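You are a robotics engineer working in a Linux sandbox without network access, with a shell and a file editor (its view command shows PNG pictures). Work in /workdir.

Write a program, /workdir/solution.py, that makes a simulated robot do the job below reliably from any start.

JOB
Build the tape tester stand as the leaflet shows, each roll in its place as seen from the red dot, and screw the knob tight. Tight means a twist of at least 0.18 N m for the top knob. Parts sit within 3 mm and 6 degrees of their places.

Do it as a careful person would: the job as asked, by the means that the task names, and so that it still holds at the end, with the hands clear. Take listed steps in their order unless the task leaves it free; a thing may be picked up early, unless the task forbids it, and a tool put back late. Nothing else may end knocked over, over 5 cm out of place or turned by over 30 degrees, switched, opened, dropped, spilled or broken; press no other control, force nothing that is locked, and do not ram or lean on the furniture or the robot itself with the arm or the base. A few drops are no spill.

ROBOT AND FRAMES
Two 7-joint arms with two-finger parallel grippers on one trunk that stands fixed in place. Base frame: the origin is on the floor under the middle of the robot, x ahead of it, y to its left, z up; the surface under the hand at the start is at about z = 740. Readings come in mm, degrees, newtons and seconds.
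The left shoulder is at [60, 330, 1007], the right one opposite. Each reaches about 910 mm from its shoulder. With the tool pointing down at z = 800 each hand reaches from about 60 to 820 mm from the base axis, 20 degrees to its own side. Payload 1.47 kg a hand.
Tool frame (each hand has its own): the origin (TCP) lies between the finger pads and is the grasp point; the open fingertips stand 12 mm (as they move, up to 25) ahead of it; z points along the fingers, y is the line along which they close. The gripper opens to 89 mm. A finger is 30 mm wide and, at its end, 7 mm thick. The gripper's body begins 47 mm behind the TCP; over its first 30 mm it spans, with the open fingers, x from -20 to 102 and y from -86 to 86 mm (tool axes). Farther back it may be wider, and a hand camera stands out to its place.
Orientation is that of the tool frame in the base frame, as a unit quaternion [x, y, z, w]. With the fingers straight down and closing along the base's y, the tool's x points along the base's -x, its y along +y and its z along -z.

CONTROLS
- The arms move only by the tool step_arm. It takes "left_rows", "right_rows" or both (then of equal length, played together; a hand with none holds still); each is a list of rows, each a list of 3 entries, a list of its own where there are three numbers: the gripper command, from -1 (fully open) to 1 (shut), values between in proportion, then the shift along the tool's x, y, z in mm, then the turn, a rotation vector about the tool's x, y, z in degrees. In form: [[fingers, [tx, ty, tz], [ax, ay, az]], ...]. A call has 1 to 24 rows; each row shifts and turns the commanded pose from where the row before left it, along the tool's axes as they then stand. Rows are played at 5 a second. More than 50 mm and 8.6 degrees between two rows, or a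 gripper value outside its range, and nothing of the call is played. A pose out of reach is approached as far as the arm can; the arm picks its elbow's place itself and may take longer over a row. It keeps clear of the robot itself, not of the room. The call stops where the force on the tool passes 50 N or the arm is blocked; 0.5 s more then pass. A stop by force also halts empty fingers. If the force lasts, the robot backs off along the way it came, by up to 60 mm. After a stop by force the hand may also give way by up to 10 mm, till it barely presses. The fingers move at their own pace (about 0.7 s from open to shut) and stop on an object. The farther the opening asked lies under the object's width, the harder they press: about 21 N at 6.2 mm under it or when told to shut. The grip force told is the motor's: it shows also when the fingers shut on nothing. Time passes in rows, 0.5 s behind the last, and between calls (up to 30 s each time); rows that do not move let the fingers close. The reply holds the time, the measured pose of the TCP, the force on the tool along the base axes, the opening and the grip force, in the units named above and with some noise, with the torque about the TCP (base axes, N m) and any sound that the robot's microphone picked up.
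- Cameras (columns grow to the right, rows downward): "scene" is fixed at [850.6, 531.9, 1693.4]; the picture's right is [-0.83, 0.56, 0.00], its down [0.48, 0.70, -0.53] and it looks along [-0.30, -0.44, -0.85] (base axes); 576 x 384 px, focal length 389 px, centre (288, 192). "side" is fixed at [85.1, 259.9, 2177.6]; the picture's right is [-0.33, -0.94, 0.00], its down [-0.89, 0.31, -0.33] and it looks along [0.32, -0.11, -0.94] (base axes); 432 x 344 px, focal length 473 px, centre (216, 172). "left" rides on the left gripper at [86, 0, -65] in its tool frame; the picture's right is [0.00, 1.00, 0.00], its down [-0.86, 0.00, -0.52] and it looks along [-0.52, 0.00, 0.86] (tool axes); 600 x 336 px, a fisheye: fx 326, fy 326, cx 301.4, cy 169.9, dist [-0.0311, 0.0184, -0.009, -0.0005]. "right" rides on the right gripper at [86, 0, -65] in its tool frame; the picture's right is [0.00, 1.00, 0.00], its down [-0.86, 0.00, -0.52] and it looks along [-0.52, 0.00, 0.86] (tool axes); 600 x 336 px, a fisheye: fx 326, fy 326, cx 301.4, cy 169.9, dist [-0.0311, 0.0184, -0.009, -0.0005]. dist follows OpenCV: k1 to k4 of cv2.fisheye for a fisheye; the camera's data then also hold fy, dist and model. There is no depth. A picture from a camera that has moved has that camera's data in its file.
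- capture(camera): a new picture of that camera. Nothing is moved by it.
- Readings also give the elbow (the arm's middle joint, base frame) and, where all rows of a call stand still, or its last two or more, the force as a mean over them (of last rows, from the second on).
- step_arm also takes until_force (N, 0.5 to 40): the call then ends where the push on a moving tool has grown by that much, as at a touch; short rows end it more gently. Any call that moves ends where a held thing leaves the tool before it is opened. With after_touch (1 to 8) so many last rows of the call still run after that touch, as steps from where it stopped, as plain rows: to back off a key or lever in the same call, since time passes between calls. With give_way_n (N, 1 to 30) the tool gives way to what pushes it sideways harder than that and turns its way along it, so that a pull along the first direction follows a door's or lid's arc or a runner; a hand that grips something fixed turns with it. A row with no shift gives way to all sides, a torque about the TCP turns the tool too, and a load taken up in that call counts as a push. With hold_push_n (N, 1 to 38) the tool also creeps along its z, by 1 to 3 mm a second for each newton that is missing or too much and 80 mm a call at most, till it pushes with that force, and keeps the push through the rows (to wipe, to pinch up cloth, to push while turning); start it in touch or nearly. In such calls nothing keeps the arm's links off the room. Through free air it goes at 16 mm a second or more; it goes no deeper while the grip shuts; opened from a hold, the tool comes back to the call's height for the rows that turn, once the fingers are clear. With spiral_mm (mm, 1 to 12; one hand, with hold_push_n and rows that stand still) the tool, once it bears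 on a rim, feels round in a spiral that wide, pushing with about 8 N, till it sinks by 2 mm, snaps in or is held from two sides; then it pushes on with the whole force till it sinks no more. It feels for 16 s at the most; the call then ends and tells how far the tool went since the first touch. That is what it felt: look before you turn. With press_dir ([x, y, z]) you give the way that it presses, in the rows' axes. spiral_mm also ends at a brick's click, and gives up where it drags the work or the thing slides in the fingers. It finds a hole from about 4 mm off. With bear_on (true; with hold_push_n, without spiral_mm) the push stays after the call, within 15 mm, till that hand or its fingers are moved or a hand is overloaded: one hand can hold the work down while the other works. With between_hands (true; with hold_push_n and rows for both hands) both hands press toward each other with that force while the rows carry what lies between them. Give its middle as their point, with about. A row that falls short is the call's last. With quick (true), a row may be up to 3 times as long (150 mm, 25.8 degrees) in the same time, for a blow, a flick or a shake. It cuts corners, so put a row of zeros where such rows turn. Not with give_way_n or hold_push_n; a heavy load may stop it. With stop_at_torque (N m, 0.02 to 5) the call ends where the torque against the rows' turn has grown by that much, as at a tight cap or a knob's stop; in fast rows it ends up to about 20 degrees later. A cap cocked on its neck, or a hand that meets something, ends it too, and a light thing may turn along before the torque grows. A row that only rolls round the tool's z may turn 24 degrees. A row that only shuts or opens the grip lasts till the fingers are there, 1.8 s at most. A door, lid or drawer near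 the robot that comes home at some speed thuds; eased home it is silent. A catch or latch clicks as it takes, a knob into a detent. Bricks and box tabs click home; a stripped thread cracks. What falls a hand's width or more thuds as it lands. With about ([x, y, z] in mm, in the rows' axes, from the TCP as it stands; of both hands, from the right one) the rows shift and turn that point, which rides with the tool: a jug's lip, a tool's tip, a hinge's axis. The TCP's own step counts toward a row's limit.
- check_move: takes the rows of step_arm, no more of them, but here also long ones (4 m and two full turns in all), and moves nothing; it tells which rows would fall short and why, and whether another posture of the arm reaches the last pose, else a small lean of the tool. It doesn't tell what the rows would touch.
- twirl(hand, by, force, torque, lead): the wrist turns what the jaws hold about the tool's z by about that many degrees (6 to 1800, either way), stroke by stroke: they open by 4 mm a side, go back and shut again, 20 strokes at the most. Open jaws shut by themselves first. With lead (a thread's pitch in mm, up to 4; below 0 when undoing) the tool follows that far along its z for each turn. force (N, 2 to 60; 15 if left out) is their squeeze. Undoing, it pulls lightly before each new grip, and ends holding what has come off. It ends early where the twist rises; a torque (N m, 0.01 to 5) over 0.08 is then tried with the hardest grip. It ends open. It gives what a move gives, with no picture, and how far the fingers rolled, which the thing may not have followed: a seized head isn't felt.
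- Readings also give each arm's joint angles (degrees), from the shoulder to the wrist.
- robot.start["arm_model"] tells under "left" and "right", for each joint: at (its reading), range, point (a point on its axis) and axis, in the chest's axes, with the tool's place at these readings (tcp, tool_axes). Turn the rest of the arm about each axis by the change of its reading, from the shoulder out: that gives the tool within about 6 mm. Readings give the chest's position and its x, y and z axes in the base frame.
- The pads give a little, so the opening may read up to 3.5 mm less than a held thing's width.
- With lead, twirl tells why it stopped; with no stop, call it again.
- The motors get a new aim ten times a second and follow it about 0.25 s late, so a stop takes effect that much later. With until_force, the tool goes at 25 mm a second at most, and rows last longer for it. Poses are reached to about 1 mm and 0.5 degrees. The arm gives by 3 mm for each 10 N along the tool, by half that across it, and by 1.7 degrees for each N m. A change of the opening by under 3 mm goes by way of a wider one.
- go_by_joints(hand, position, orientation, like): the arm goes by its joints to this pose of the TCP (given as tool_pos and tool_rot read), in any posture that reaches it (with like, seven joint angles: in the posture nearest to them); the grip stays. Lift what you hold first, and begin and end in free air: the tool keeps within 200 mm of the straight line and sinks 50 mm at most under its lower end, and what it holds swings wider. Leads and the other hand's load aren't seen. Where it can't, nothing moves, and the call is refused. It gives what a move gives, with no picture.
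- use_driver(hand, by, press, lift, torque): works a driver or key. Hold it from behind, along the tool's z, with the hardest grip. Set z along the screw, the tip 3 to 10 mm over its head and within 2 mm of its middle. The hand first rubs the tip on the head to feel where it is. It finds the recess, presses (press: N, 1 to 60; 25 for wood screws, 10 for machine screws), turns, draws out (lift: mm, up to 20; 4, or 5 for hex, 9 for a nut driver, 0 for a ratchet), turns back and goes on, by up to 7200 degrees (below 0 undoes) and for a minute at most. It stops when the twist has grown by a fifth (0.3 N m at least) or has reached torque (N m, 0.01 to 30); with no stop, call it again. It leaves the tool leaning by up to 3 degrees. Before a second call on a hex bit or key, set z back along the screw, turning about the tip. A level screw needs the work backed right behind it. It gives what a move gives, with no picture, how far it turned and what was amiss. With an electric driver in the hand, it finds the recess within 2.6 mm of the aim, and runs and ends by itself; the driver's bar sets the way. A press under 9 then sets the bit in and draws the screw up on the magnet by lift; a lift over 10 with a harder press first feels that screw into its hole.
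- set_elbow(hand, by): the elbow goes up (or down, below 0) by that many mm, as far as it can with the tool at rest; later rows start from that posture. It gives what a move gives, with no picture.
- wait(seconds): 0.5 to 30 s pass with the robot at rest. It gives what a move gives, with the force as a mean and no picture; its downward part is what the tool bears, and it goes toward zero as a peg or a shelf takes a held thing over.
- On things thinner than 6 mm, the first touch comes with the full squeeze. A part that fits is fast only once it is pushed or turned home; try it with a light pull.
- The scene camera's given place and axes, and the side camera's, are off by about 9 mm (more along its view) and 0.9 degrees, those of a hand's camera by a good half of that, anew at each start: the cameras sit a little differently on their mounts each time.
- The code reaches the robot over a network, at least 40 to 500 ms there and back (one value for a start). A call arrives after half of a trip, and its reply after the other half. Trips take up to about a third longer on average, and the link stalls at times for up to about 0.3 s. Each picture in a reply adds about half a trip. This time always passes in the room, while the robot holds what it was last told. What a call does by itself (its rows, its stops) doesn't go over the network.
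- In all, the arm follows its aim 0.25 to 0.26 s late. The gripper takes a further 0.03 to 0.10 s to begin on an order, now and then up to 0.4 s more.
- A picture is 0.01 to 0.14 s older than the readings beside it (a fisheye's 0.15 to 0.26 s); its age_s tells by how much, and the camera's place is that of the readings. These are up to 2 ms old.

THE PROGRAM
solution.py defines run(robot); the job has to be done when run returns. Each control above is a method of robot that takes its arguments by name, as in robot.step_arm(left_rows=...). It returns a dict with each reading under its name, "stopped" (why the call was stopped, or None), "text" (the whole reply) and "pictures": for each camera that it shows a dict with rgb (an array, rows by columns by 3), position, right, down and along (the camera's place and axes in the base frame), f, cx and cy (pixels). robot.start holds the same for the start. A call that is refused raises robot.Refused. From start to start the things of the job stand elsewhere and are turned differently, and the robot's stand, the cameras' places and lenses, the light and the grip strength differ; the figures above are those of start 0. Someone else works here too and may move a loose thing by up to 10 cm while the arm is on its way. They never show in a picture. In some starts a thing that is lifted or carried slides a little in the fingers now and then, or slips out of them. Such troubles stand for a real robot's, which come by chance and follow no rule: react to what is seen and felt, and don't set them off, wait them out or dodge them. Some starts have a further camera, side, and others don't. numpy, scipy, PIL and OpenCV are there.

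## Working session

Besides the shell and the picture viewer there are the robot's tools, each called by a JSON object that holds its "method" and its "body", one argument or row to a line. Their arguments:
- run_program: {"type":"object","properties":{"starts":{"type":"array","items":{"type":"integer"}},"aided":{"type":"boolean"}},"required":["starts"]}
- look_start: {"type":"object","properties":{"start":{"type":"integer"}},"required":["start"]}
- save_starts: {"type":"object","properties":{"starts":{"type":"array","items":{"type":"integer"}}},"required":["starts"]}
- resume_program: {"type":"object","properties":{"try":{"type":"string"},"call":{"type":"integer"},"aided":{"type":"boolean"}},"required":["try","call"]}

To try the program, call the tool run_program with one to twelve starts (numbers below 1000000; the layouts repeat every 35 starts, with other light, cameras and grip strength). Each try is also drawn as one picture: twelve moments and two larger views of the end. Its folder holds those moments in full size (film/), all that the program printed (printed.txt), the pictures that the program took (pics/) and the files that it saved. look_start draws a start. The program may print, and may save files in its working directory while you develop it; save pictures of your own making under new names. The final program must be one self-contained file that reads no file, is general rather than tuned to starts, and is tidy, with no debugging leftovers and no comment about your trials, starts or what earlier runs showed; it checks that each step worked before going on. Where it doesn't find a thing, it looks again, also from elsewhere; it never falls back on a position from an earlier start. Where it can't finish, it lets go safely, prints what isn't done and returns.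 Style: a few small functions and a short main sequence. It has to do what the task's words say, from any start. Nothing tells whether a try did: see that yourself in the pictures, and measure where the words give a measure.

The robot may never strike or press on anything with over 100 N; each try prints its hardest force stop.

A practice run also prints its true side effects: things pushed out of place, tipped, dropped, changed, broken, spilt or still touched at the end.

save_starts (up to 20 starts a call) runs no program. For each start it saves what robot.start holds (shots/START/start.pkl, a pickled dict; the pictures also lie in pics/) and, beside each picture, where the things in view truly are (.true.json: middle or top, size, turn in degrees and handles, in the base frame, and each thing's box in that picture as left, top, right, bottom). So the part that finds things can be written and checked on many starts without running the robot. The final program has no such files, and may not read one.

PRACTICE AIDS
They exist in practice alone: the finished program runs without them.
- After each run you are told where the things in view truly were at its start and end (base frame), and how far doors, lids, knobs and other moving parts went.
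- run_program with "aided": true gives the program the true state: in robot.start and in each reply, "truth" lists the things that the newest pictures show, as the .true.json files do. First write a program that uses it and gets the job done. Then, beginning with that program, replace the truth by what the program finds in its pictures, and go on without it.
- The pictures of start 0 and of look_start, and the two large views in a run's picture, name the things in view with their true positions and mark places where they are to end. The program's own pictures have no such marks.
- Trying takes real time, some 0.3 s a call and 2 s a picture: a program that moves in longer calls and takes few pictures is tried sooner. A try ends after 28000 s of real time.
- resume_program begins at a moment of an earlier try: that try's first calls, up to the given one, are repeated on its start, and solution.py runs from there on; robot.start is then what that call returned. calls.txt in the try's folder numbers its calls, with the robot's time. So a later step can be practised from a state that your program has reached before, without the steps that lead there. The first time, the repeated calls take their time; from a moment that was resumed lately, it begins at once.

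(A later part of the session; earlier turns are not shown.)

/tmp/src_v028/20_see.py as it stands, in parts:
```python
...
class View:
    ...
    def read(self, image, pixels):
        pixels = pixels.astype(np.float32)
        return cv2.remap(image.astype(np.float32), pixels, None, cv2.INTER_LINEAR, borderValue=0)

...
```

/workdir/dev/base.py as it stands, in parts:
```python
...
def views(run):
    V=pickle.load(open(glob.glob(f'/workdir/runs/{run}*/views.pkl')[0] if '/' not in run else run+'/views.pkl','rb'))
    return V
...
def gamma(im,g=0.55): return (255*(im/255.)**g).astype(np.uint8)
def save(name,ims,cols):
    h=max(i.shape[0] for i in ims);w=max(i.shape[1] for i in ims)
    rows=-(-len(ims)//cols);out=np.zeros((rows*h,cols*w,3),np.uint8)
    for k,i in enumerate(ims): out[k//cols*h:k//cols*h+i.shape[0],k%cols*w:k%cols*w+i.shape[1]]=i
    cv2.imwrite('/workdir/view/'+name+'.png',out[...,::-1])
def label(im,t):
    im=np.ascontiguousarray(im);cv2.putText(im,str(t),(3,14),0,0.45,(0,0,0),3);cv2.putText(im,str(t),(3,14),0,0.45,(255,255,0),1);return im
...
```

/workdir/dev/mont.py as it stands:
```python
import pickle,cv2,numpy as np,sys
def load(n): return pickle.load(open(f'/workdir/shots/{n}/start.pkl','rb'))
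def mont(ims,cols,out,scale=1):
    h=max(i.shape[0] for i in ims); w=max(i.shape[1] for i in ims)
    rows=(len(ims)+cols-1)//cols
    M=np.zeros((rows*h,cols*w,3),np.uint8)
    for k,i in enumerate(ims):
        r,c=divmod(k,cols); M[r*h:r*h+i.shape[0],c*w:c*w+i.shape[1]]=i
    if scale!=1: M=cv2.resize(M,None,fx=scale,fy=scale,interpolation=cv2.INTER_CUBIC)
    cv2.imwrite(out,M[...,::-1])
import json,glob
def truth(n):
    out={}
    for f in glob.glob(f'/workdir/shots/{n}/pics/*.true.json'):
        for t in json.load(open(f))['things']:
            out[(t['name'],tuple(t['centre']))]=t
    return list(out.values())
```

```bash
cd /workdir; cat src/70_job.py src/80_run.py src/90_dev.py
```

```text
# ------------------------------------------------------- looking the table over

CELLS = grid([200, -660], [990, 660], TABLE)
# Turn from the arm's direction, lean, height, and the shift ahead and to the left of the post.
CALIBRATION = ((145, -10, CRUISE, 20, 0), (70, 0, CRUISE, 20, 0), (0, 25, 915, -55, 125), (0, 35, 835, -85, 0),
               (0, 25, 915, -55, -125), (-70, 0, CRUISE, 20, 0))


def survey(hands, round_=0):
    """Pictures of the whole table, by side; each round takes them from somewhat other places."""
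    views = {side: [] for side in hands}
    across = {"left": (290, 190, 390)[round_ % 3], "right": (-250, -320, -150)[round_ % 3]}
    for x, lean in ((480, 15), (610, 22), (745, 27)):
        for side in ("left", "right") if round_ % 3 == 2 else ("right", "left"):
            hands[side].jump(np.array([x, across[side], 1105.0, 0, lean]))
        for side, hand in hands.items():
            views[side].append(hand.look())
    return views


def calibrate(hand, world):
    """Find the camera's true mount, and the foot's place, from several views of the foot."""
    foot, views, places = world.stand.decks[0], [], []
    for turn, lean, height, ahead, left in CALIBRATION:
        yaw = bearing(foot[:3] - shoulder(hand.side)) + turn
        pose = shifted(np.r_[foot[:2], height, yaw, lean], 0, ahead, left)
        if height == CRUISE or comfortable(hand.side, pose):
            hand.travel(world, pose)
            views.append(hand.look())
            place, share = fit(views[-1], RIMS[0], foot, freedom(6, 7))
            if share < 0.5:
                raise Trouble("the foot is not where it was")
            places.append(place)
    yaw = dot_side(views, places)
    places = [fit(view, OUTLINES["foot"], np.r_[place[:5], yaw], freedom(1, 2, 1, 3))[0] for view, place in zip(views, places)]
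    mount, foot, misfit = solve_mount(views, places, hand.mount)
    if misfit > 0.3:
        raise Trouble("the views of the foot disagree")
    hand.mount = mount
    world.stand.move_to(foot)


def get_ready(hands, wanted, round_):
    views = survey(hands, round_)
    like = likeness(views["left"] + views["right"], CELLS)
    sureness, leaflet, back = find_leaflet(CELLS, like["edge"])
    feet = peaks(CELLS, like["foot"] * (CELLS[..., 0] < leaflet[0]), 0.55, 200)
    if not feet or sureness < 0.4:
        raise Trouble("the foot or the leaflet is not in sight")
    world = World(Stand([np.r_[feet[0], 0, 0, 0]]), wanted, leaflet=leaflet, back=back)
    for side in ("right", "left"):
        calibrate(engage(hands, world, side), world)
        for view in views[side]:
            view.set_mount(hands[side].mount)
    take_stock(world, views["left"] + views["right"])
    return world


def take_stock(world, views):
    suspects = suspects_on(world.stand, views)
    for view, shelf in product(views, world.stand.decks[1:]):
        view.hide(np.vstack([circle(shelf[:3] + h * UP, 69.0, 24) for h in (0, 40)]))
    like = likeness(views, CELLS)
    sureness, leaflet, back = find_leaflet(CELLS, like["edge"])
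    if sureness > 0.6:
        world.leaflet, world.back = leaflet, back
    find_fallen(world, views, suspects + find_parts(world, views, CELLS, like))


def look_again(hands, world, round_):
    engage(hands, world, None)
    for hand in hands.values():
        hand.grip(89)
    views = sum(survey(hands, round_).values(), [])
    find_stand(best_views(views, world.stand.decks[-1][:3])[0], world.stand)
    take_stock(world, views)


# ------------------------------------------------------- taking and placing

def sight(hand, world, part, afresh=False):
    """Measure the part; afresh, also find out how it lies."""
    view = hand.look()
    seen, share = measure(view, part)
    if afresh and KINDS[part.kind].rests and (share < 0.6 or part.kind == "knob"):
        seen, share = identify(world, [view], part)
    if share < (0.45 if part.kind == "peg" else 0.33):
        raise Trouble(f"the {part.name} is not where it was")
    part.place = seen.place


def pick(hand, world, part, grasp, tip_by):
    """Look at the part from just above and again between the fingers, then shut them on it and lift it.

    Tells whether it lay as thought; if not, it stays where it is."""
    thought, (opening, width) = replace(part), part.openings(grasp[3])
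    hand.rise(world)
    hand.grip(opening)
    hand.travel(world, shifted(grasp, 45))
    sight(hand, world, part, afresh=True)
    if attitude(part.place)[:, 2] @ attitude(thought.place)[:, 2] < 0.98:
        return False
    thought, grasp = replace(part), grasp + np.r_[part.spot() - thought.spot(), 0, 0]
    if clearance(hand.side, grasp, hand_balls(opening, width), world.blocks(part)) < -1:
        return False
    hand.creep(shifted(grasp, 40))
    hand.creep(grasp, 5)
    sight(hand, world, part)
    if norm(part.spot() - thought.spot()) > 4:
        raise Trouble(f"the {part.name} has shifted")
    hold = replace(hold_on(part, hand.pose, tip_by), lean=grasp[4] + tip_by)
    hand.grip(0)
    if abs(hand.width - width) > 3 + 2 * bool(part.tilt()):
        hand.grip(opening)
        raise Trouble(f"the fingers did not get the {part.name}")
    hand.hold = hold
    world.loose.remove(part)
    hand.glide(shifted(hand.aim, 45), 10)
    return True


def check_hold(hand, view):
    """Measure how the part sits in the fingers. Gives how far it has slid."""
    hold, guess = hand.hold, hand.hold.place(hand.pose)
    ahead, left = heading(hand.pose[3]), heading(hand.pose[3] + 90)
    ways = np.array([[*ahead, 0, 0, 0], [*left, 0, 0, 0], [*UP, 0, 0, 0], [0, 0, 0, *-left], [0, 0, 0, *UP]])
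    count = 4 + (hold.kind == "shelf")
    firm, slid = (fit(view, OUTLINES[hold.kind], guess, (np.c_[spread] * ways)[:count])
                  for spread in ([0.3, 0.1, 0.6, 0.05, 0.5], [3, 0.3, 4, 6, 1]))
    place, share = slid if firm[1] < min(0.6, slid[1] - 0.15) else firm
    if share < 0.3:
        raise Trouble(f"the {hold.kind} sits askew in the fingers")
    offset = (place[:3] - hand.pose[:3]) @ tool_axes(hand.pose)
    tilt = dot(place[3:6], -left)
    hand.hold = replace(hold, offset=offset, lean=hand.pose[4] - tilt if abs(tilt) > 1.5 else hold.lean, twist=place[5] - hand.pose[3])
    return norm(offset - hold.offset) + abs(hand.hold.lean - hold.lean)


def let_go(hand):
    width, hand.hold = hand.hold.width, None
    hand.grip(width + 10)
    with suppress(Trouble):
        hand.glide(shifted(hand.aim, 35), 8)


def set_down(hand, world):
    """Stand the part in the hand on a free piece of table."""
    pose = free_spot(world, hand.side, hand.hold)
    hand.travel(world, shifted(pose, 30))
    hand.glide(shifted(pose, -12), 3, until_force=3)
    place = hand.hold.place(hand.pose)
    place[2] = TABLE
    let_go(hand)
    return place


def choose(hands, world, name, index):
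    """The best way to take a part of that name, and its seat if it can go straight there.

    Whatever has fallen onto the stand is cleared off first."""
    busy = max(hands, key=lambda side: norm((hands[side].aim - PARKED[side])[:3]))
    strays = [part for part in world.loose if part.on_stand()]
    parts = strays or [part for part in world.loose if part.name == name]
    if not parts:
        raise Trouble(f"no {name} is in sight")
    for seat in [None] if strays else [world.stand.seat(parts[0].kind, index), None]:
        ways = [(*way, part, seat) for part in parts for way in plans(world, part, seat, busy)]
        if ways:
            return min(ways, key=lambda way: way[0])[1:]
    raise Trouble(f"no hand can get at the {parts[0].name}")


def fetch(hands, world, name, index):
    """Take up a part of that name so that it can go to its seat, by way of the table if need be."""
    for _ in range(10):
        side, grasp, tip_by, part, seat = choose(hands, world, name, index)
        hand = engage(hands, world, side)
        if pick(hand, world, part, grasp, tip_by):
            if seat is not None:
                return hand
            world.loose.append(replace(part, place=set_down(hand, world)))
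    raise Trouble(f"the {name} can't be taken so that it fits")


def lookout(hand, stand, yaw, lean):
    """A high pose from which the camera sees the stand past whatever the hand holds."""
    deck = stand.decks[-1]
    pose = np.r_[deck[:2], CRUISE, yaw, lean]
    eye = tool_axes(pose) @ [86, 0, -65]
    back = dot(eye, heading(yaw)) - (CRUISE + eye[2] - deck[2] - 20) * np.tan(np.radians(24 - lean))
    aside = 175 if hand.hold and hand.hold.kind == "shelf" else 0
    choices = [shifted(pose, 0, -np.clip(back, -80, 140), s * aside) for s in (1, -1)]
    return min(choices, key=lambda p: norm(p[:3] - shoulder(hand.side)) + 1000 * (not comfortable(hand.side, p)))


def line_up(hand, world, index):
    """Bring the part to just over its seat, measuring both as it goes. Gives the seat."""
    stand, kind = world.stand, hand.hold.kind
    for _ in range(4):
        yaw = placing_yaw(world, hand.side, hand.hold, stand.seat(kind, index))
        hand.travel(world, lookout(hand, stand, yaw, hand.hold.lean))
        view = hand.look()
        if check_hold(hand, view) + find_stand(view, stand) < 5:
            break
    seat = stand.seat(kind, index)
    if kind == "shelf":
        yaw += wrap(4 * (seat[5] - hand.hold.twist - yaw)) / 4
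    if kind == "roll":
        peg, share = fit(view, OUTLINES["peg"], seat - [0, 0, 10, 0, 0, 0], freedom(0.3))
        seat[:2] = peg[:2] if share > 0.5 else seat[:2]
    gap = KINDS[kind].travel + 7
    hand.travel(world, shifted(hand.hold.pose(seat, yaw), gap))
    view = hand.look()
    check_hold(hand, view)
    if kind != "shelf":
        deck, share = fit(view, stand.outline(), stand.decks[-1], freedom(0.4, yaw=0.4))
        if share < 0.2:
            raise Trouble("the stand is not where it was")
        seat[:2] += (deck - stand.decks[-1])[:2]
    hand.creep(shifted(hand.hold.pose(seat, yaw), gap - 2))
    return seat


def push_home(hand, seat):
    """Lower the part to its seat, feeling round for the way in if it catches. Tells whether it is home."""
    home = hand.hold.pose(seat, 0.0)[2]
    for attempt in range(4):
        if attempt == 2:
            hand.play([hand.aim] * 3, hold_push_n=8, spiral_mm=2.5, press_dir=(-UP @ tool_axes(hand.aim)).tolist())
            hand.aim = hand.pose.copy()
        hand.glide(np.r_[hand.aim[:2], home - 4, hand.aim[3:]], 2, until_force=6)
        if hand.pose[2] - home < 2.5:
            return True
    return False


def insert(hand, world, index):
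    kind = hand.hold.kind
    for _ in range(3):
        seat = line_up(hand, world, index)
        if push_home(hand, seat):
            return
        hand.glide(shifted(hand.hold.pose(np.r_[hand.hold.place(hand.pose)[:2], seat[2]], hand.aim[3]), KINDS[kind].travel + 12), 4)
    raise Trouble(f"the {kind} does not go in")


def seat_part(hand, world, index):
    """Put the part in, let go of it, and see that it is there."""
    stand, kind, tier = world.stand, hand.hold.kind, len(world.stand.decks) - 1
    insert(hand, world, index)
    place = np.r_[hand.hold.place(hand.pose)[:2], stand.seat(kind, index)[2:]]
    let_go(hand)
    place, share = fit(hand.look(), OUTLINES[kind], place, freedom(1, 1, yaw=2 * (kind == "shelf")))
    if share < 0.35:
        raise Trouble(f"the {kind} is not seen in its place")
    if kind == "shelf":
        stand.decks.append(place)
    else:
        (stand.pegs if kind == "peg" else stand.rolls)[tier].append(index)


def start_thread(hand, world):
    """Set the knob on the stud and turn it under a light push, till a light pull does not lift it."""
    for _ in range(3):
        seat = line_up(hand, world, 0)
        if hand.hold.lean:
            raise Trouble("the knob sits askew in the fingers")
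        hand.glide(hand.hold.pose(seat, hand.aim[3]), 1.5, until_force=2)
        hand.roll(-STROKE, 13, hold_push_n=5, stop_at_torque=0.2)
        hand.play([shifted(hand.aim, 3)])
        if not hand.play([shifted(hand.aim, up) for up in np.arange(0.7, 16, 0.7)], until_force=4):
            return
        hand.jump(hand.pose * [1, 1, 1, 1, 0])
    raise Trouble("the knob does not take the thread")


def wind_back(hand, knob):
    """Let go of the knob, see where it is, and turn back round that place for a new stroke."""
    hand.hold = None
    hand.grip(KINDS["knob"].width + 13)
    knob.place, share = fit(hand.look(), OUTLINES["knob"], knob.place, freedom(2, 2))
    if share < 0.4:
        raise Trouble("the knob is not on the stud")
    hand.jump(planned_hold("knob", 0.0, 6).pose(knob.place, hand.aim[3]))
    hand.roll(STROKE / 2 - turn_of(hand.side, hand.aim), 23)


def twist(hand, knob, by, step, push, torque):
    """One stroke, pressing with that part of the squeeze so that the stand stays put. Tells whether the torque was reached."""
    hand.grip(0)
    if abs(hand.width - KINDS["knob"].width) > 4:
        raise Trouble("the knob is not between the fingers")
    reached = not hand.roll(-by, step, hold_push_n=push * hand.squeeze, stop_at_torque=torque)
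    wind_back(hand, knob)
    return reached


def return_to_knob(hands, world):
    """Bring the nearer hand's open fingers round the knob on the stud."""
    knob = world.stand.knob
    knob.place[:2] = world.stand.decks[-1][:2]
    hand = engage(hands, world, "left" if knob.place[1] > 0 else "right")
    hold = planned_hold("knob", 0.0, 6)
    hand.travel(world, hold.pose(knob.place, placing_yaw(world, hand.side, hold, knob.place)))
    return hand


def screw_knob(hands, world):
    """Put the knob on the stud, unless it is there already, and screw it tight."""
    stand = world.stand
    if stand.knob is None or any(part.name == "knob" for part in world.loose):
        stand.knob = None
        hand = fetch(hands, world, "knob", 0)
        start_thread(hand, world)
        stand.knob = Part("knob", hand.hold.place(hand.pose), "knob")
    else:
        hand = return_to_knob(hands, world)
    knob, seat = stand.knob, stand.seat("knob", 0)
    wind_back(hand, knob)
    if not any(twist(hand, knob, STROKE, 15, 0.2, 0.15) and twist(hand, knob, 48, 2, 0.32, 0.24) for _ in range(14)):
        raise Trouble("the knob does not get tight")
    twist(hand, knob, 24, 2, 0.32, 0.32)
    if knob.place[2] - seat[2] > 3.5:
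        raise Trouble("the knob is not down on the shelf")


# ----------------------------------------------------------------- the job

def tier_steps(tier):
    return [("peg", index) for index in range(4)] + [(name, index) for index, name in enumerate(TIERS[tier])]


STEPS = tier_steps(0) + [("shelf", 0)] + tier_steps(1) + [("knob", 0)]


def persist(action, tries):
    """Run the action, which is told the number of its round, till it works."""
    for round_ in range(tries):
        try:
            return action(round_)
        except Trouble as trouble:
            print(f"trouble: {trouble}")
    raise Trouble("it did not work out")


def free_hands(hands, world):
    for hand in hands.values():
        if hand.hold:
            set_down(hand, world)


def do_step(hands, world, name, index, round_):
    if round_:
        free_hands(hands, world)
        look_again(hands, world, round_ - 1)
    if name == "knob":
        screw_knob(hands, world)
    else:
        seat_part(fetch(hands, world, name, index), world, index)
    world.wanted.remove(name)


def run(robot):
    hands = {side: Hand(robot, side) for side in SIGN}
    wanted, world = [name for name, _ in STEPS], None
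    try:
        world = persist(partial(get_ready, hands, wanted), 4)
        for name, index in STEPS:
            persist(partial(do_step, hands, world, name, index), 7)
        print("The stand is built and the knob is tight.")
    except Trouble:
        print("Not done:", ", ".join(wanted))
    if world:
        with suppress(Trouble):
            free_hands(hands, world)
            engage(hands, world, None)


# ---- development logging (not part of the final program)
import pickle as _pk, sys as _sys, time as _time, traceback as _tb
np.set_printoptions(suppress=True, precision=2, linewidth=220)
_LOG = open("log.txt", "w"); _V = []; _N = [0]; _ST = {}
def _log(*a): print(*a, file=_LOG, flush=True)
def _wrap(name, show, owner=None):
    f = getattr(owner, name) if owner else globals()[name]
    def g(*a, **k):
        r = f(*a, **k); show(r, *a, **k); return r
    setattr(owner, name, g) if owner else globals().__setitem__(name, g)
_call = Hand.call
def _c(self, control, **a):
    _N[0] += 1; aim = self.aim.copy()
    try: return _call(self, control, **a)
    finally:
        r = self.reply; s = self.side; e = self.pose - aim; e[3] = wrap(e[3]); e *= control != "go_by_joints"
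        o = {k: v for k, v in a.items() if k not in (s + "_rows", "hand", "position", "like", "orientation", "press_dir", "seconds")}
        extra = [l for l in r.get("text", "").split("\n") if l and not l.startswith(("left_", "right_", "chest", "time", "stopped", "truth")) and "joints allow a turn" not in l]
        _log(f"#{_N[0]} {r['time_s']} {s[0]} {control[:4]} {o or ''} at {self.pose.round(1)} e {e[:3].round(1)} w {self.width}/{self.squeeze} F {r[s+'_force']}" + (f" T {r[s+'_torque']}" if control == "twirl" or "stop_at_torque" in a else ""), ("TOUCH" if "changed by as much" in (r["stopped"] or "") else (r["stopped"] or "")[:300]), str(extra)[:400] if extra else "")
Hand.call = _c
def _look(v, hand):
    _N[0] += 1; v.n = len(_V)
    _V.append(dict(pic=v.picture, tcp=v.tcp, mount=hand.mount, grey=hand.grey, side=hand.side, pose=hand.pose, call=_N[0], fits=[], hold=hand.hold and vars(hand.hold)))
_wrap("look", _look, Hand)
def _fit(r, view, outline, guess, free):
    who = _sys._getframe(2).f_code.co_name; who = _sys._getframe(3).f_code.co_name if who in ("measure", "<genexpr>") else who
    _V[view.n]["fits"].append(dict(who=who, outline=outline.astype(np.float32), guess=guess.copy(), free=free, place=r[0].copy(), share=r[1]))
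    if who != "find_parts": _log(f"   fit v{view.n} {who} {r[0].round(1)} d {r[0] - guess} q {r[1]:.2f}")
_wrap("fit", _fit)
_wrap("solve_mount", lambda r, *a: _log("   mount", *r))
_wrap("take_stock", lambda r, w, v: _log("STOCK", w.leaflet, w.back, [(p.name, *p.place[:3].round().astype(int).tolist(), *([round(p.tilt()), round(p.place[5])] if p.tilt() else [])) for p in w.loose]))
_wrap("choose", lambda r, *a: (r[3].tilt() or r[4] is None) and _log("VIA", r[0], r[1].round(), "tip_by", round(r[2]), r[3].name, r[3].spot().round(), round(r[3].tilt())))
_wrap("identify", lambda r, w, v, p: r[0].tilt() and _log("TIPPED", p.name, r[0].spot().round(), round(r[0].tilt()), round(r[0].place[5]), round(r[1], 2)))
_wrap("find_stand", lambda r, *a: r > 3 and _log("MOVED stand", r))
_wrap("check_hold", lambda r, h, v: r > 2 and _log("SLID", r, h.hold))
_ds = do_step
def do_step(hands, world, name, index, round_):
    _log(f"STEP {name} {index} round {round_} call {_N[0]}"); _ST[_N[0]] = _pk.dumps(dict(
        hands={s: {k: (vars(v) if isinstance(v, Hold) else v) for k, v in vars(h).items() if k not in ("robot", "reply")} for s, h in hands.items()},
        stand={**vars(world.stand), "knob": None}, loose=[vars(p) for p in world.loose], world={k: v for k, v in vars(world).items() if k not in ("stand", "loose")}, step=(name, index)))
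    _ds(hands, world, name, index, round_)
_ti = Trouble.__init__
def _t(self, *a): _log("TROUBLE", *a); _ti(self, *a)
Trouble.__init__ = _t
_run = run
def run(robot):
    t = _time.time()
    try: _run(robot)
    except SystemExit: pass
    except BaseException: _log(_tb.format_exc()); print(_tb.format_exc()[-700:])
    _log("END real", round(_time.time() - t), "cpu", round(_time.process_time()))
    _pk.dump(_V, open("views.pkl", "wb")); _pk.dump(_ST, open("states.pkl", "wb"))
```

```bash
cd /workdir; ls runs | tail -30; cat dev/base.py dev/resume.sh dev/sumr.sh dev/x_recover.py; grep -n "STEP\|TROUBLE\|STOCK\|TIPPED\|VIA" runs/028_start29/log.txt | cut -c1-260 | head -60
```

```text
021_start18
021_start19
021_start20
021_start21
021_start22
021_start23
021_start24
021_start25
021_start26
021_start27
021_start28
021_start29
022_start20
023_start29
024_start12
025_start12
026_start12
027_start12
028_start12
028_start14
028_start18
028_start19
028_start20
028_start21
028_start22
028_start28
028_start29
028_start3
028_start30
028_start31
import sys,time,pickle,glob; sys.path.insert(0,'/workdir/dev')
for f in sorted(glob.glob('/workdir/src/[0-8]*.py')): exec(compile(open(f).read(),f,'exec'))
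from mont import *
np.set_printoptions(suppress=True,precision=2,linewidth=200)
def draw(view,items,zoom=3,box=None):
    im=cv2.resize(np.ascontiguousarray(view.picture['rgb']),None,fx=zoom,fy=zoom,interpolation=cv2.INTER_CUBIC)
    allp=[]
    for o,p in items:
        o,_=in_sight(view,o,p)
        px=view.project(placed(o[:,:3],p));allp.append(px)
        for u in px: cv2.circle(im,tuple(np.round((u+.5)*zoom-.5).astype(int)),1,(0,255,255),-1)
    if box:
        c=np.clip(np.vstack(allp).mean(0),box,[600-box,336-box]).astype(int)
        im=im[(c[1]-box)*zoom:(c[1]+box)*zoom,(c[0]-box)*zoom:(c[0]+box)*zoom]
    return im
def mk(s,m,grey): return View(s['pic'],np.array(s['r'][s['side']+'_tool_pos']),m,grey)
def m0(s): return np.r_[stated_axes(s['pic'])@(s['pic']['position']-s['r'][s['side']+'_tool_pos']),0,0,0]
def views(run):
    V=pickle.load(open(glob.glob(f'/workdir/runs/{run}*/views.pkl')[0] if '/' not in run else run+'/views.pkl','rb'))
    return V
def vw(d): return View(d['pic'],d['tcp'],d['mount'],d['grey'])
def gamma(im,g=0.55): return (255*(im/255.)**g).astype(np.uint8)
def save(name,ims,cols):
    h=max(i.shape[0] for i in ims);w=max(i.shape[1] for i in ims)
    rows=-(-len(ims)//cols);out=np.zeros((rows*h,cols*w,3),np.uint8)
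    for k,i in enumerate(ims): out[k//cols*h:k//cols*h+i.shape[0],k%cols*w:k%cols*w+i.shape[1]]=i
    cv2.imwrite('/workdir/view/'+name+'.png',out[...,::-1])
def label(im,t):
    im=np.ascontiguousarray(im);cv2.putText(im,str(t),(3,14),0,0.45,(0,0,0),3);cv2.putText(im,str(t),(3,14),0,0.45,(255,255,0),1);return im
def draw_fit(d,f,zoom=4,box=45,place=None,outline=None,g=0.6):
    v=vw(d);o=f['outline'].astype(float) if outline is None else outline;p=f['place'] if place is None else place
    im=gamma(cv2.resize(np.ascontiguousarray(v.picture['rgb']),None,fx=zoom,fy=zoom,interpolation=cv2.INTER_CUBIC),g)
    oo,_=in_sight(v,o,p);px=v.project(placed(oo[:,:3],p))
    for u in px: cv2.circle(im,tuple(np.round((u+.5)*zoom-.5).astype(int)),1,(0,255,255),-1)
    if box:
        c=np.clip(px.mean(0) if len(px) else np.array([300,168]),box,[600-box,336-box]).astype(int)
        im=im[(c[1]-box)*zoom:(c[1]+box)*zoom,(c[0]-box)*zoom:(c[0]+box)*zoom]
    return im
def surveys(run):
    """lists of 6 survey views (dicts), in order"""
    V=views(run); out=[]; cur=[]
    for i,d in enumerate(V):
        d['i']=i
        if abs(d['pose'][2]-1105)<4 and abs(wrap(d['pose'][3]))<3 and d['pose'][4]>10:
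            cur.append(d)
            if len(cur)==6: out.append(cur); cur=[]
        else: cur=[]
    last={d['side']:d['mount'] for d in V}
    for s in out:
        for d in s: d['mount']=last[d['side']]
    return out
def ortho(vs,cells,h=20):
    tot=0;w=1e-6
    for v in vs:
        px=v.project(cells+h*UP); wt=(unit(v.eye-cells)[...,2]**12*v.read(v.clear,px))[...,None]
        tot=tot+wt*v.read(v.rgb,px); w=w+wt
    return np.clip(tot/w*130,0,255).astype(np.uint8)
def up(im): return np.ascontiguousarray(im[::-1,::-1])
#!/bin/bash
# resume.sh RUN CALL [extra files]: builds a dev solution.py that goes on from the saved state at that call
cd /workdir
python - "$1" "$2" <<'P'
import sys,glob,pickle,base64
st=pickle.load(open(glob.glob(f'/workdir/runs/{sys.argv[1]}*/states.pkl')[0],'rb'))
call=int(sys.argv[2])
open('/tmp/res.py','w').write(f'''
import base64
_S = _pk.loads(base64.b64decode({base64.b64encode(st[call])!r})); _N[0] = {call}
STEPS = STEPS[len(STEPS) - len(_S["world"]["wanted"]):]
def get_ready(hands, wanted, round_):
    for s, h in hands.items():
        vars(h).update(_S["hands"][s]); h.hold = h.hold and Hold(**h.hold)
    return World(**{{**_S["world"], "wanted": wanted}}, stand=Stand(**_S["stand"]), loose=[Part(**p) for p in _S["loose"]])
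''')
P
shift; shift
dev/build.sh dev /tmp/res.py "$@"
#!/bin/bash
# sumr.sh RUN : one line of troubles per start
for d in /workdir/runs/$1*; do echo "== $(basename $d) grip $(grep -m1 -o "w 2[56][0-9.]*/[123][0-9.]*" $d/log.txt | cut -d/ -f2) spirals $(grep -c spiral_mm $d/log.txt) $(grep END $d/log.txt)"; awk '/^STEP/{s=$2" "$3" r"$5} /^(TROUBLE|SLID|MOVED|VIA|TIPPED|Traceback)|heard/{t=$0; if (t ~ /heard/) {sub(/.*heard/,"heard",t)}; printf "  %d[%s] %s;", NR, s, substr(t,1,48)} END{print ""}' $d/log.txt | sed 's/TROUBLE //g'; done

# dev: begin with a survey, put tipped parts right first, stop after one step
_gr = get_ready
def get_ready(hands, wanted, round_):
    w = _gr(hands, wanted, round_); look_again(hands, w, 0); return w
_ff = find_fallen
def find_fallen(world, views, suspects):
    _ff(world, views, suspects)
    for p in world.loose:
        if p.kind == "peg" and not p.tilt():
            r, q = identify(world, best_views(views, p.spot())[:3], p)
            if r.tilt(): p.place = r.place
_os = Part.on_stand
Part.on_stand = lambda p: _os(p) or p.tilt() > 0
_ds2 = do_step
def do_step(*a):
    _ds2(*a); raise SystemExit
51:STOCK [797.   40.5 740. ] -1.0 [('shelf', 614, 96, 740), ('yellow', 444, -146, 740), ('red', 446, -219, 740), ('purple', 592, -317, 744), ('teal', 610, -48, 740), ('blue', 567, -398, 740), ('pink', 554, -178, 744), ('green', 737, 9, 740), ('orange', 708, -1
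52:STEP peg 0 round 0 call 48
74:TROUBLE the peg has left the fingers
76:STEP peg 0 round 1 call 68
97:TIPPED peg [451.  21. 763.] 88 315 0.9
98:STOCK [797.   40.5 740. ] -1.0 [('shelf', 614, 96, 740), ('yellow', 444, -146, 740), ('red', 446, -219, 740), ('teal', 610, -48, 740), ('purple', 593, -317, 744), ('blue', 567, -398, 740), ('pink', 554, -179, 744), ('green', 737, 9, 740), ('orange', 708, -1
99:TROUBLE no hand can get at the peg
100:STEP peg 0 round 2 call 91
122:TIPPED peg [455.  25. 764.] 54 116 0.71
123:STOCK [797.   40.5 740. ] -1.0 [('shelf', 614, 96, 740), ('yellow', 444, -146, 740), ('red', 446, -219, 740), ('teal', 610, -48, 740), ('blue', 566, -398, 740), ('purple', 592, -316, 744), ('pink', 554, -179, 744), ('green', 738, 9, 740), ('orange', 708, -
124:VIA left [465.  30. 799. 206.  49.] tip_by 0 peg [455.  25. 764.] 54
135:TIPPED peg [452.  23. 762.] 86 135 0.96
136:TROUBLE no hand can get at the peg
137:STEP peg 0 round 3 call 123
158:TIPPED peg [452.  20. 764.] 58 310 0.7
159:STOCK [797.   40.5 740. ] -1.0 [('shelf', 613, 95, 740), ('yellow', 445, -146, 740), ('red', 446, -219, 740), ('purple', 593, -317, 744), ('blue', 567, -398, 740), ('teal', 610, -48, 740), ('pink', 554, -179, 744), ('green', 738, 9, 740), ('orange', 709, -
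160:TROUBLE no hand can get at the peg
161:STEP peg 0 round 4 call 146
183:TIPPED peg [451.  23. 762.] 89 314 0.9
184:STOCK [797.   40.5 740. ] -1.0 [('shelf', 614, 96, 740), ('yellow', 445, -146, 740), ('red', 446, -219, 740), ('teal', 610, -48, 740), ('blue', 567, -398, 740), ('purple', 592, -316, 744), ('pink', 554, -179, 744), ('green', 737, 9, 740), ('orange', 708, -
185:TROUBLE no hand can get at the peg
186:STEP peg 0 round 5 call 170
208:TIPPED peg [452.  22. 764.] 91 136 0.8
209:STOCK [797.   40.5 740. ] -1.0 [('shelf', 614, 96, 740), ('yellow', 444, -146, 740), ('red', 446, -219, 740), ('teal', 610, -48, 740), ('blue', 566, -398, 740), ('purple', 592, -316, 744), ('pink', 553, -179, 744), ('green', 738, 9, 740), ('orange', 708, -
210:TROUBLE no hand can get at the peg
211:STEP peg 0 round 6 call 194
233:TIPPED peg [453.  19. 764.] 55 142 0.88
234:STOCK [797.   40.5 740. ] -1.0 [('shelf', 613, 95, 740), ('yellow', 445, -146, 740), ('red', 446, -219, 740), ('purple', 593, -317, 744), ('blue', 567, -398, 740), ('teal', 610, -48, 740), ('pink', 554, -179, 744), ('green', 738, 9, 740), ('orange', 708, -
235:VIA right [468.   7. 798. 142.  57.] tip_by 0 peg [453.  19. 764.] 55
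246:TIPPED peg [452.  22. 762.] 87 135 0.98
247:TROUBLE no hand can get at the peg
248:TROUBLE it did not work out
```

```bash
cd /workdir; cat > /tmp/a.py <<'E'
exec(open('/workdir/dev/base.py').read())
V=views('028_start29')
ims=[]
for i,d in enumerate(V):
    if d['pose'][2]<900 and i>18:
        ims.append(label(gamma(d['pic']['rgb'],0.8),i))
save('a',[cv2.resize(i,None,fx=1.5,fy=1.5) for i in ims[:4]],2)
print(len(ims))
E
python /tmp/a.py; sed -n 52,76p runs/028_start29/log.txt | cut -c1-220
```

```text
2
STEP peg 0 round 0 call 48
#49 83.4 l step  at [ 415.1    1.   984.9 -110.5    0.1] e [ 0.1  0.2 -0.1] w 44.0/0.1 F [0.6, -0.1, 0.4]  
#50 85.6 l go_b  at [557.8 211.4 985.3 -66.7  17.4] e [0. 0. 0.] w 44.0/0.0 F [-0.3, 0.4, -0.6]  
#51 86.9 l go_b  at [699.9 423.  985.  -29.9  34.8] e [0. 0. 0.] w 44.0/0.0 F [0.5, 0.7, -0.8]  
#52 94.5 l step {'until_force': 4} at [699.8 425.4 831.2 -30.   35. ] e [-0.1  1.4  1.1] w 44.0/0.1 F [1.4, 0.0, 0.2]  
#53 95.5 l wait  at [699.8 425.3 831.2 -30.   35. ] e [-0.1  1.3  1.1] w 44.0/0.3 F [0.1, -0.3, 0.1]  
   fit v12 sight [704.2 421.5 740.    0.    0.  -37.7] d [-0.33  0.25  0.    0.    0.    0.  ] q 1.00
#55 96.5 l step {'until_force': 4} at [699.8 425.1 826.1 -30.   34.9] e [0.2 0.9 1. ] w 44.0/0.0 F [0.3, 0.0, -0.6]  
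#56 98.7 l step {'until_force': 4} at [699.9 424.4 786.1 -30.   34.9] e [0.3 0.2 1. ] w 44.0/0.1 F [-0.6, 0.6, -0.2]  
#57 99.8 l wait  at [700.  424.5 786.4 -30.   35. ] e [0.4 0.3 1.3] w 44.0/0.0 F [0.1, 0.0, -0.7]  
   fit v13 sight [704.1 421.5 740.    0.    0.  -37.7] d [-0.06 -0.01  0.    0.    0.    0.  ] q 0.93
#59 101.1 l step  at [700.  424.4 786.3 -30.   35. ] e [0.4 0.2 1.2] w 26.0/21.8 F [0.0, -0.1, -1.0]  
#60 102.7 l step  at [699.4 424.7 831.  -30.   35. ] e [-0.2  0.5  0.9] w 26.0/21.5 F [-0.3, -0.1, -1.6]  
#61 105.2 l step  at [697.8 425.3 987.4 -30.   35. ] e [-1.8  1.1  2.4] w 26.0/21.9 F [0.6, 0.3, -1.1]  
#62 106.6 l go_b  at [552.  268.9 984.7 -50.4  35. ] e [-0. -0. -0.] w 25.4/21.6 F [0.1, 0.3, -0.9]  
#63 107.8 l go_b  at [404.3 114.4 985.6 -79.7  34.9] e [-0. -0.  0.] w 25.4/21.7 F [0.3, -0.4, -1.0]  
#64 108.8 l wait  at [405.  114.6 985.6 -79.9  35.1] e [-0.2 -0.3  0.6] w 25.4/21.8 F [0.2, 0.2, -1.5]  
   fit v14 check_hold [405.8 110.  939.2  -0.   -0.  -87.5] d [-0.1   0.52 -0.01 -0.01 -0.    0.  ] q 1.00
   fit v14 check_hold [406.  108.9 939.8  -1.7  -0.3 -87.5] d [ 0.14 -0.65  0.55 -1.67 -0.3   0.  ] q 0.96
   fit v14 find_stand [421.8  19.9 740.    0.    0.   30. ] d [-0.2   0.36  0.    0.    0.   -0.19] q 0.99
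#66 110.3 l go_b  at [434.1  72.6 985.  -79.9  35. ] e [ 0. -0.  0.] w 25.4/22.1 F [-0.3, -0.2, 0.2]  
#68 117.1 l step  at [433.7  71.8 875.2 -79.9  35. ] e [ 0.1 -0.3  1. ] w 36.0/0.1 F [0.7, -0.8, 0.1]  
TROUBLE the peg has left the fingers
#68 117.1 l step {'until_force': 4} at [433.7  71.8 875.2 -79.9  35. ] e [-0.5 -1.6 57.8] w 36.0/0.1 F [0.7, -0.8, 0.1]  
STEP peg 0 round 1 call 68
```

View /workdir/view/a.png

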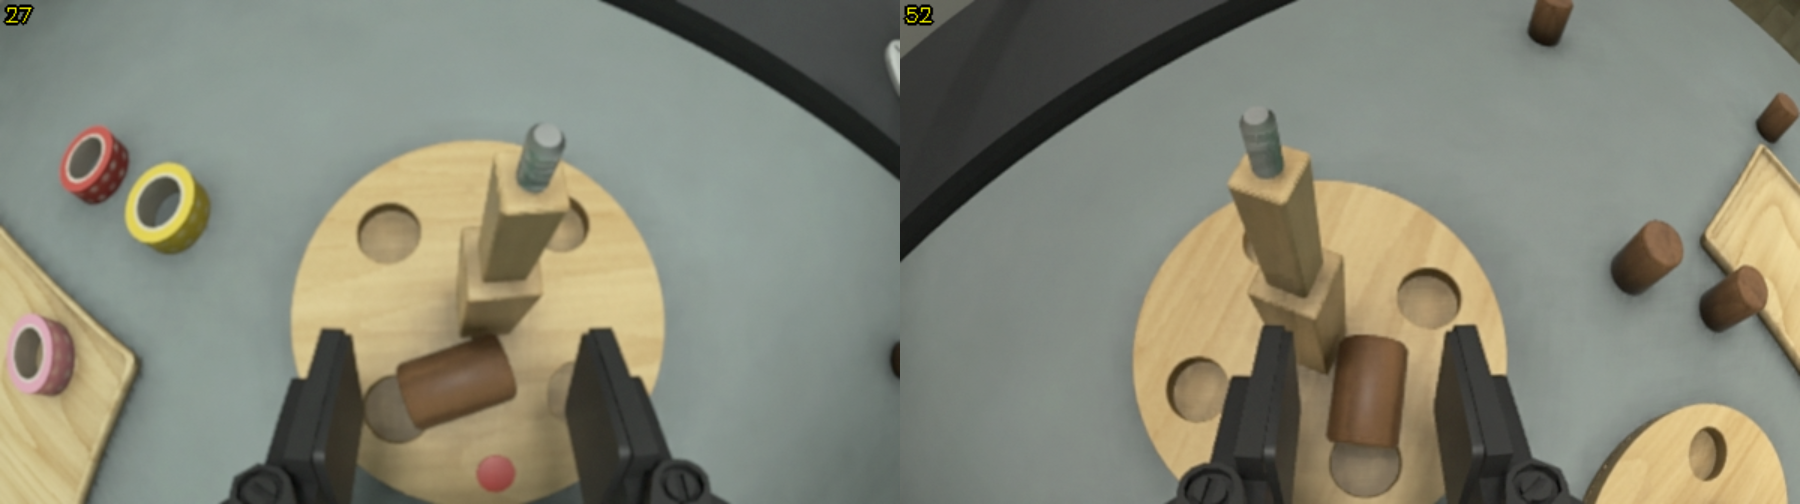

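```bash
cd /workdir; for d in runs/019* runs/020* runs/021* runs/028*; do awk -v d=$(basename $d) '/^STEP/{s=$2" "$3" r"$5; if($5==0)n++} /left the fingers|^SLID|askew/{printf "%s step%d [%s] %s\n", d, n, s, substr($0,1,100)}' $d/log.txt; done | cut -c1-150
```

```text
019_start2 step3 [peg 2 r0] TROUBLE the peg has left the fingers
019_start3 step3 [peg 2 r0] TROUBLE the peg has left the fingers
019_start5 step4 [peg 3 r0] SLID 12.669890932775905 Hold(kind='peg', offset=array([-15.17,   0.18,  39.96]), lean=np.float64(28.
020_start12 step2 [peg 1 r0] SLID 2.9595502352230247 Hold(kind='peg', offset=array([-16.98,   0.61,  45.25]), lean=25.0, twist=np
020_start12 step12 [peg 2 r0] SLID 3.4865172185841526 Hold(kind='peg', offset=array([-17.54,   0.73,  45.52]), lean=25.0, twist=np
020_start12 step17 [pink 3 r0] SLID 3.2120599554789253 Hold(kind='roll', offset=array([-12.56,   0.04,  34.32]), lean=25.0, twist=n
020_start12 step18 [knob 0 r0] TROUBLE the knob has left the fingers
020_start12 step18 [knob 0 r6] TROUBLE the knob has left the fingers
020_start14 step1 [peg 0 r0] SLID 2.7344980926658926 Hold(kind='peg', offset=array([-16.48,   0.04,  44.73]), lean=25.0, twist=np
020_start15 step13 [peg 3 r0] SLID 4.952513660105591 Hold(kind='peg', offset=array([-15.63,   0.07,  44.98]), lean=np.float64(29.2
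020_start15 step16 [purple 2 r0] SLID 3.067493882866847 Hold(kind='roll', offset=array([-11.94,  -0.06,  32.1 ]), lean=np.float64(26.
020_start16 step2 [peg 1 r0] SLID 3.4056426847409713 Hold(kind='peg', offset=array([-8.66,  0.27, 41.28]), lean=np.float64(14.542
020_start16 step2 [peg 1 r1] SLID 3.824494040102868 Hold(kind='peg', offset=array([-10.5 ,   0.27,  40.35]), lean=np.float64(14.6
020_start17 step10 [peg 0 r0] SLID 2.2215624606292175 Hold(kind='peg', offset=array([-9.04,  0.16, 41.58]), lean=np.float64(13.720
020_start9 step12 [peg 2 r0] SLID 2.990671147842219 Hold(kind='peg', offset=array([-7.49,  0.5 , 41.12]), lean=np.float64(14.1088
021_start19 step8 [red 3 r0] SLID 3.07821868169661 Hold(kind='roll', offset=array([-8.1 ,  0.03, 32.75]), lean=12.0, twist=np.flo
021_start19 step10 [peg 0 r0] TROUBLE the peg has left the fingers
021_start19 step11 [peg 1 r0] TROUBLE the peg has left the fingers
021_start20 step1 [peg 0 r0] TROUBLE the peg has left the fingers
021_start21 step1 [peg 0 r1] TROUBLE the peg has left the fingers
021_start25 step9 [shelf 0 r0] SLID 6.4900515413651725 Hold(kind='shelf', offset=array([-30.56,   0.55,  52.65]), lean=35.0, twist=
021_start25 step9 [shelf 0 r0] SLID 3.0757792144297684 Hold(kind='shelf', offset=array([-32.55,   0.31,  54.98]), lean=35.0, twist=
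021_start26 step6 [green 1 r1] SLID 2.0922418310528386 Hold(kind='roll', offset=array([-16.47,   0.04,  30.16]), lean=35.0, twist=n
021_start29 step1 [peg 0 r0] TROUBLE the peg has left the fingers
021_start29 step3 [peg 2 r0] TROUBLE the peg has left the fingers
028_start19 step3 [peg 2 r0] TROUBLE the peg has left the fingers
028_start19 step9 [shelf 0 r0] SLID 2.845834710691475 Hold(kind='shelf', offset=array([-21.9 ,   0.06,  55.42]), lean=np.float64(25
028_start19 step18 [knob 0 r0] TROUBLE the knob has left the fingers
028_start20 step17 [pink 3 r0] SLID 3.6388274960941547 Hold(kind='roll', offset=array([-14.19,   0.35,  33.43]), lean=np.float64(25
028_start21 step4 [peg 3 r0] SLID 2.449863786749862 Hold(kind='peg', offset=array([-16.49,   0.33,  45.61]), lean=np.float64(25.0
028_start21 step6 [green 1 r0] SLID 3.1632314078275354 Hold(kind='roll', offset=array([-13.46,  -0.02,  33.91]), lean=np.float64(25
028_start29 step1 [peg 0 r0] TROUBLE the peg has left the fingers
028_start31 step2 [peg 1 r0] TROUBLE the peg has left the fingers
```

```bash
cd /workdir; dev/sumr.sh 028 | cut -c1-700; cat runs/028_start12/log.txt | grep -n -B14 -A3 "was refused" | cut -c1-330 | head -50
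```

```text
== 028_start12 grip 28.0 spirals 0 END real 1445 cpu 74
  291[blue 2 r0] go_by_joints was refused: it found no wa;  686[knob 0 r0] VIA right [759.  80. 776.  10.  35.] tip_by 0 kn;
== 028_start14 grip 27.9 spirals 2 END real 1363 cpu 65
  619[knob 0 r0] VIA right [ 752. -123.  776.   40.   25.] tip_by;
== 028_start18 grip 27.8 spirals 0 END real 1229 cpu 71
  391[peg 1 r0] TIPPED peg [510. 397. 740.] 57 230 0.21;  392[peg 1 r0] the peg is not where it was;
== 028_start19 grip 28.2 spirals 0 END real 1504 cpu 95
  140[peg 2 r0] the peg has left the fingers;  164[peg 2 r1] VIA left [472. -11. 800.   0.  35.] tip_by 0 peg;  412[shelf 0 r0] SLID 2.845834710691475 Hold(kind='shelf', offset;  701[knob 0 r0] the knob has left the fingers;  722[knob 0 r1] TIPPED knob [ 833. -133.  740.] 179 164 0.84;  725[knob 0 r1] TIPPED knob [913. 564. 739.] 92 183 0.41;  727[knob 0 r1] VIA right [ 818. -129.  774.  344.   57.] tip_by;  737[knob 0 r1] TIPPED knob [ 832. -133.  740.] 180 337 0.86;  760[knob 0 r1] TIPPED knob [ 419. -118.  740.] 93 191 0.57;  761[knob 0 r1] VIA left [ 401. -122.  774.  371.   57.] tip_by ;  773[knob 0 r1] TIPPED knob [ 419. -118.  740.] 97 190 0.77;
== 028_start20 grip 26.3 spirals 0 END real 1353 cpu 83
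  154[peg 2 r0] TIPPED peg [499. 181. 739.] 90 54 0.38;  155[peg 2 r0] the peg is not where it was;  218[peg 3 r0] TIPPED peg [588. 425. 740.] 56 333 0.22;  219[peg 3 r0] the peg is not where it was;  694[pink 3 r0] SLID 3.6388274960941547 Hold(kind='roll', offset;
== 028_start21 grip 28.2 spirals 0 END real 1375 cpu 73
  125[peg 2 r0] TIPPED peg [669. 333. 740.] 55 313 0.19;  126[peg 2 r0] the peg is not where it was;  200[peg 3 r0] SLID 2.449863786749862 Hold(kind='peg', offset=a;  267[green 1 r0] SLID 3.1632314078275354 Hold(kind='roll', offset;
== 028_start22 grip 27.3 spirals 0 END real 1389 cpu 79
  260[green 1 r0] the green is not where it was;  328[blue 2 r0] go_by_joints was refused: it found no wa;
== 028_start28 grip 27.7 spirals 1 END real 1319 cpu 63

== 028_start29 grip 21.8 spirals 0 END real 396 cpu 82
  74[peg 0 r0] the peg has left the fingers;  97[peg 0 r1] TIPPED peg [451.  21. 763.] 88 315 0.9;  99[peg 0 r1] no hand can get at the peg;  122[peg 0 r2] TIPPED peg [455.  25. 764.] 54 116 0.71;  124[peg 0 r2] VIA left [465.  30. 799. 206.  49.] tip_by 0 peg;  135[peg 0 r2] TIPPED peg [452.  23. 762.] 86 135 0.96;  136[peg 0 r2] no hand can get at the peg;  158[peg 0 r3] TIPPED peg [452.  20. 764.] 58 310 0.7;  160[peg 0 r3] no hand can get at the peg;  183[peg 0 r4] TIPPED peg [451.  23. 762.] 89 314 0.9;  185[peg 0 r4] no hand can get at the peg;  208[peg 0 r5] TIPPED peg [452.  22. 764.] 91 136 0.8;  210[peg 0 r5] no hand can get at the peg;  233[peg 0 r6] TIPPED peg [453.  19. 764.] 55
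== 028_start3 grip 27.3 spirals 0 END real 1246 cpu 64

== 028_start30 grip 27.4 spirals 3 END real 1334 cpu 72
  302[red 3 r0] the hand met something on its way;
== 028_start31 grip 22.2 spirals 0 END real 1442 cpu 75
  106[peg 1 r0] the peg has left the fingers;  130[peg 1 r1] VIA left [527. -12. 800. 230.  25.] tip_by 0 peg;
277-#237 444.0 r step  at [ 379.9 -329.8 1150.2    0.1   -0. ] e [-0.1  0.2  0.2] w 60.7/0.0 F [-0.8, 0.0, -0.7]  
278-#238 446.3 r go_b  at [ 477.6 -335.4 1067.3  -44.9   28.4] e [ 0. -0. -0.] w 60.7/0.2 F [-0.6, -0.2, 0.2]  
279-#239 448.4 r go_b  at [ 575.5 -341.5  985.2  -90.1   56.6] e [ 0. -0. -0.] w 60.7/0.0 F [0.2, -0.2, -0.7]  
280-#240 455.9 r step {'until_force': 4} at [ 574.2 -340.1  814.7  -90.3   57.1] e [-0.8  1.  -0.8] w 60.7/0.0 F [-0.1, -0.3, 0.3]  
281-#241 457.1 r wait  at [ 574.1 -340.1  813.7  -90.3   57.1] e [-0.9  1.  -1.8] w 60.7/0.2 F [-0.2, 1.6, 0.2]  
282-   fit v46 sight [ 574.8 -354.4  740.     0.     0.   -18.4] d [-0.21  0.51  0.    0.    0.    0.  ] q 0.92
283-#243 458.4 r step {'until_force': 4} at [ 574.2 -339.9  809.3  -90.3   57.1] e [-0.6  0.7 -1.2] w 60.7/0.0 F [-0.6, -0.3, 0.1]  
284-#244 460.7 r step {'until_force': 4} at [ 575.  -339.2  770.4  -90.3   57.1] e [ 0.2  1.4 -0.1] w 60.7/0.0 F [0.3, 0.2, 0.0]  
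285-#245 461.9 r wait  at [ 575.1 -338.9  769.9  -90.3   57.1] e [ 0.3  1.7 -0.6] w 60.7/0.1 F [0.0, -0.2, -0.2]  
286-   fit v47 sight [ 574.8 -354.3  740.     0.     0.   -18.4] d [-0.04  0.15  0.    0.    0.    0.  ] q 0.77
287-#247 463.9 r step  at [ 575.2 -338.8  769.7  -90.3   57.1] e [ 0.4  1.8 -0.8] w 42.1/28.2 F [1.1, 0.0, 0.0]  
288-#248 465.6 r step  at [ 574.5 -339.9  814.   -90.1   57.1] e [-0.3  0.7 -1.5] w 42.1/27.7 F [-0.4, -0.5, -0.1]  
289-#249 468.3 r step  at [ 575.2 -341.7  985.   -90.3   57. ] e [ 0.4 -1.1  0. ] w 42.1/28.1 F [0.4, 0.8, 0.2]  
290-#250 470.5 r go_b  at [ 570.1 -200.4  984.7  -14.7   47.2] e [-0.  0. -0.] w 42.1/28.0 F [-0.3, -0.7, -0.3]  
291:TROUBLE go_by_joints was refused: it found no way there; nothing moved
292-#251 470.5 r go_b  at [ 570.1 -200.4  984.7  -14.7   47.2] e [ 0.  0. -0.] w 42.1/28.0 F [-0.3, -0.7, -0.3]  
293-STEP blue 2 round 1 call 251
294-#252 474.3 r go_b  at [ 486.  -147.9  984.9   41.3   32. ] e [-0.  0. -0.] w 42.1/27.7 F [-0.9, 1.1, -0.3]  
```

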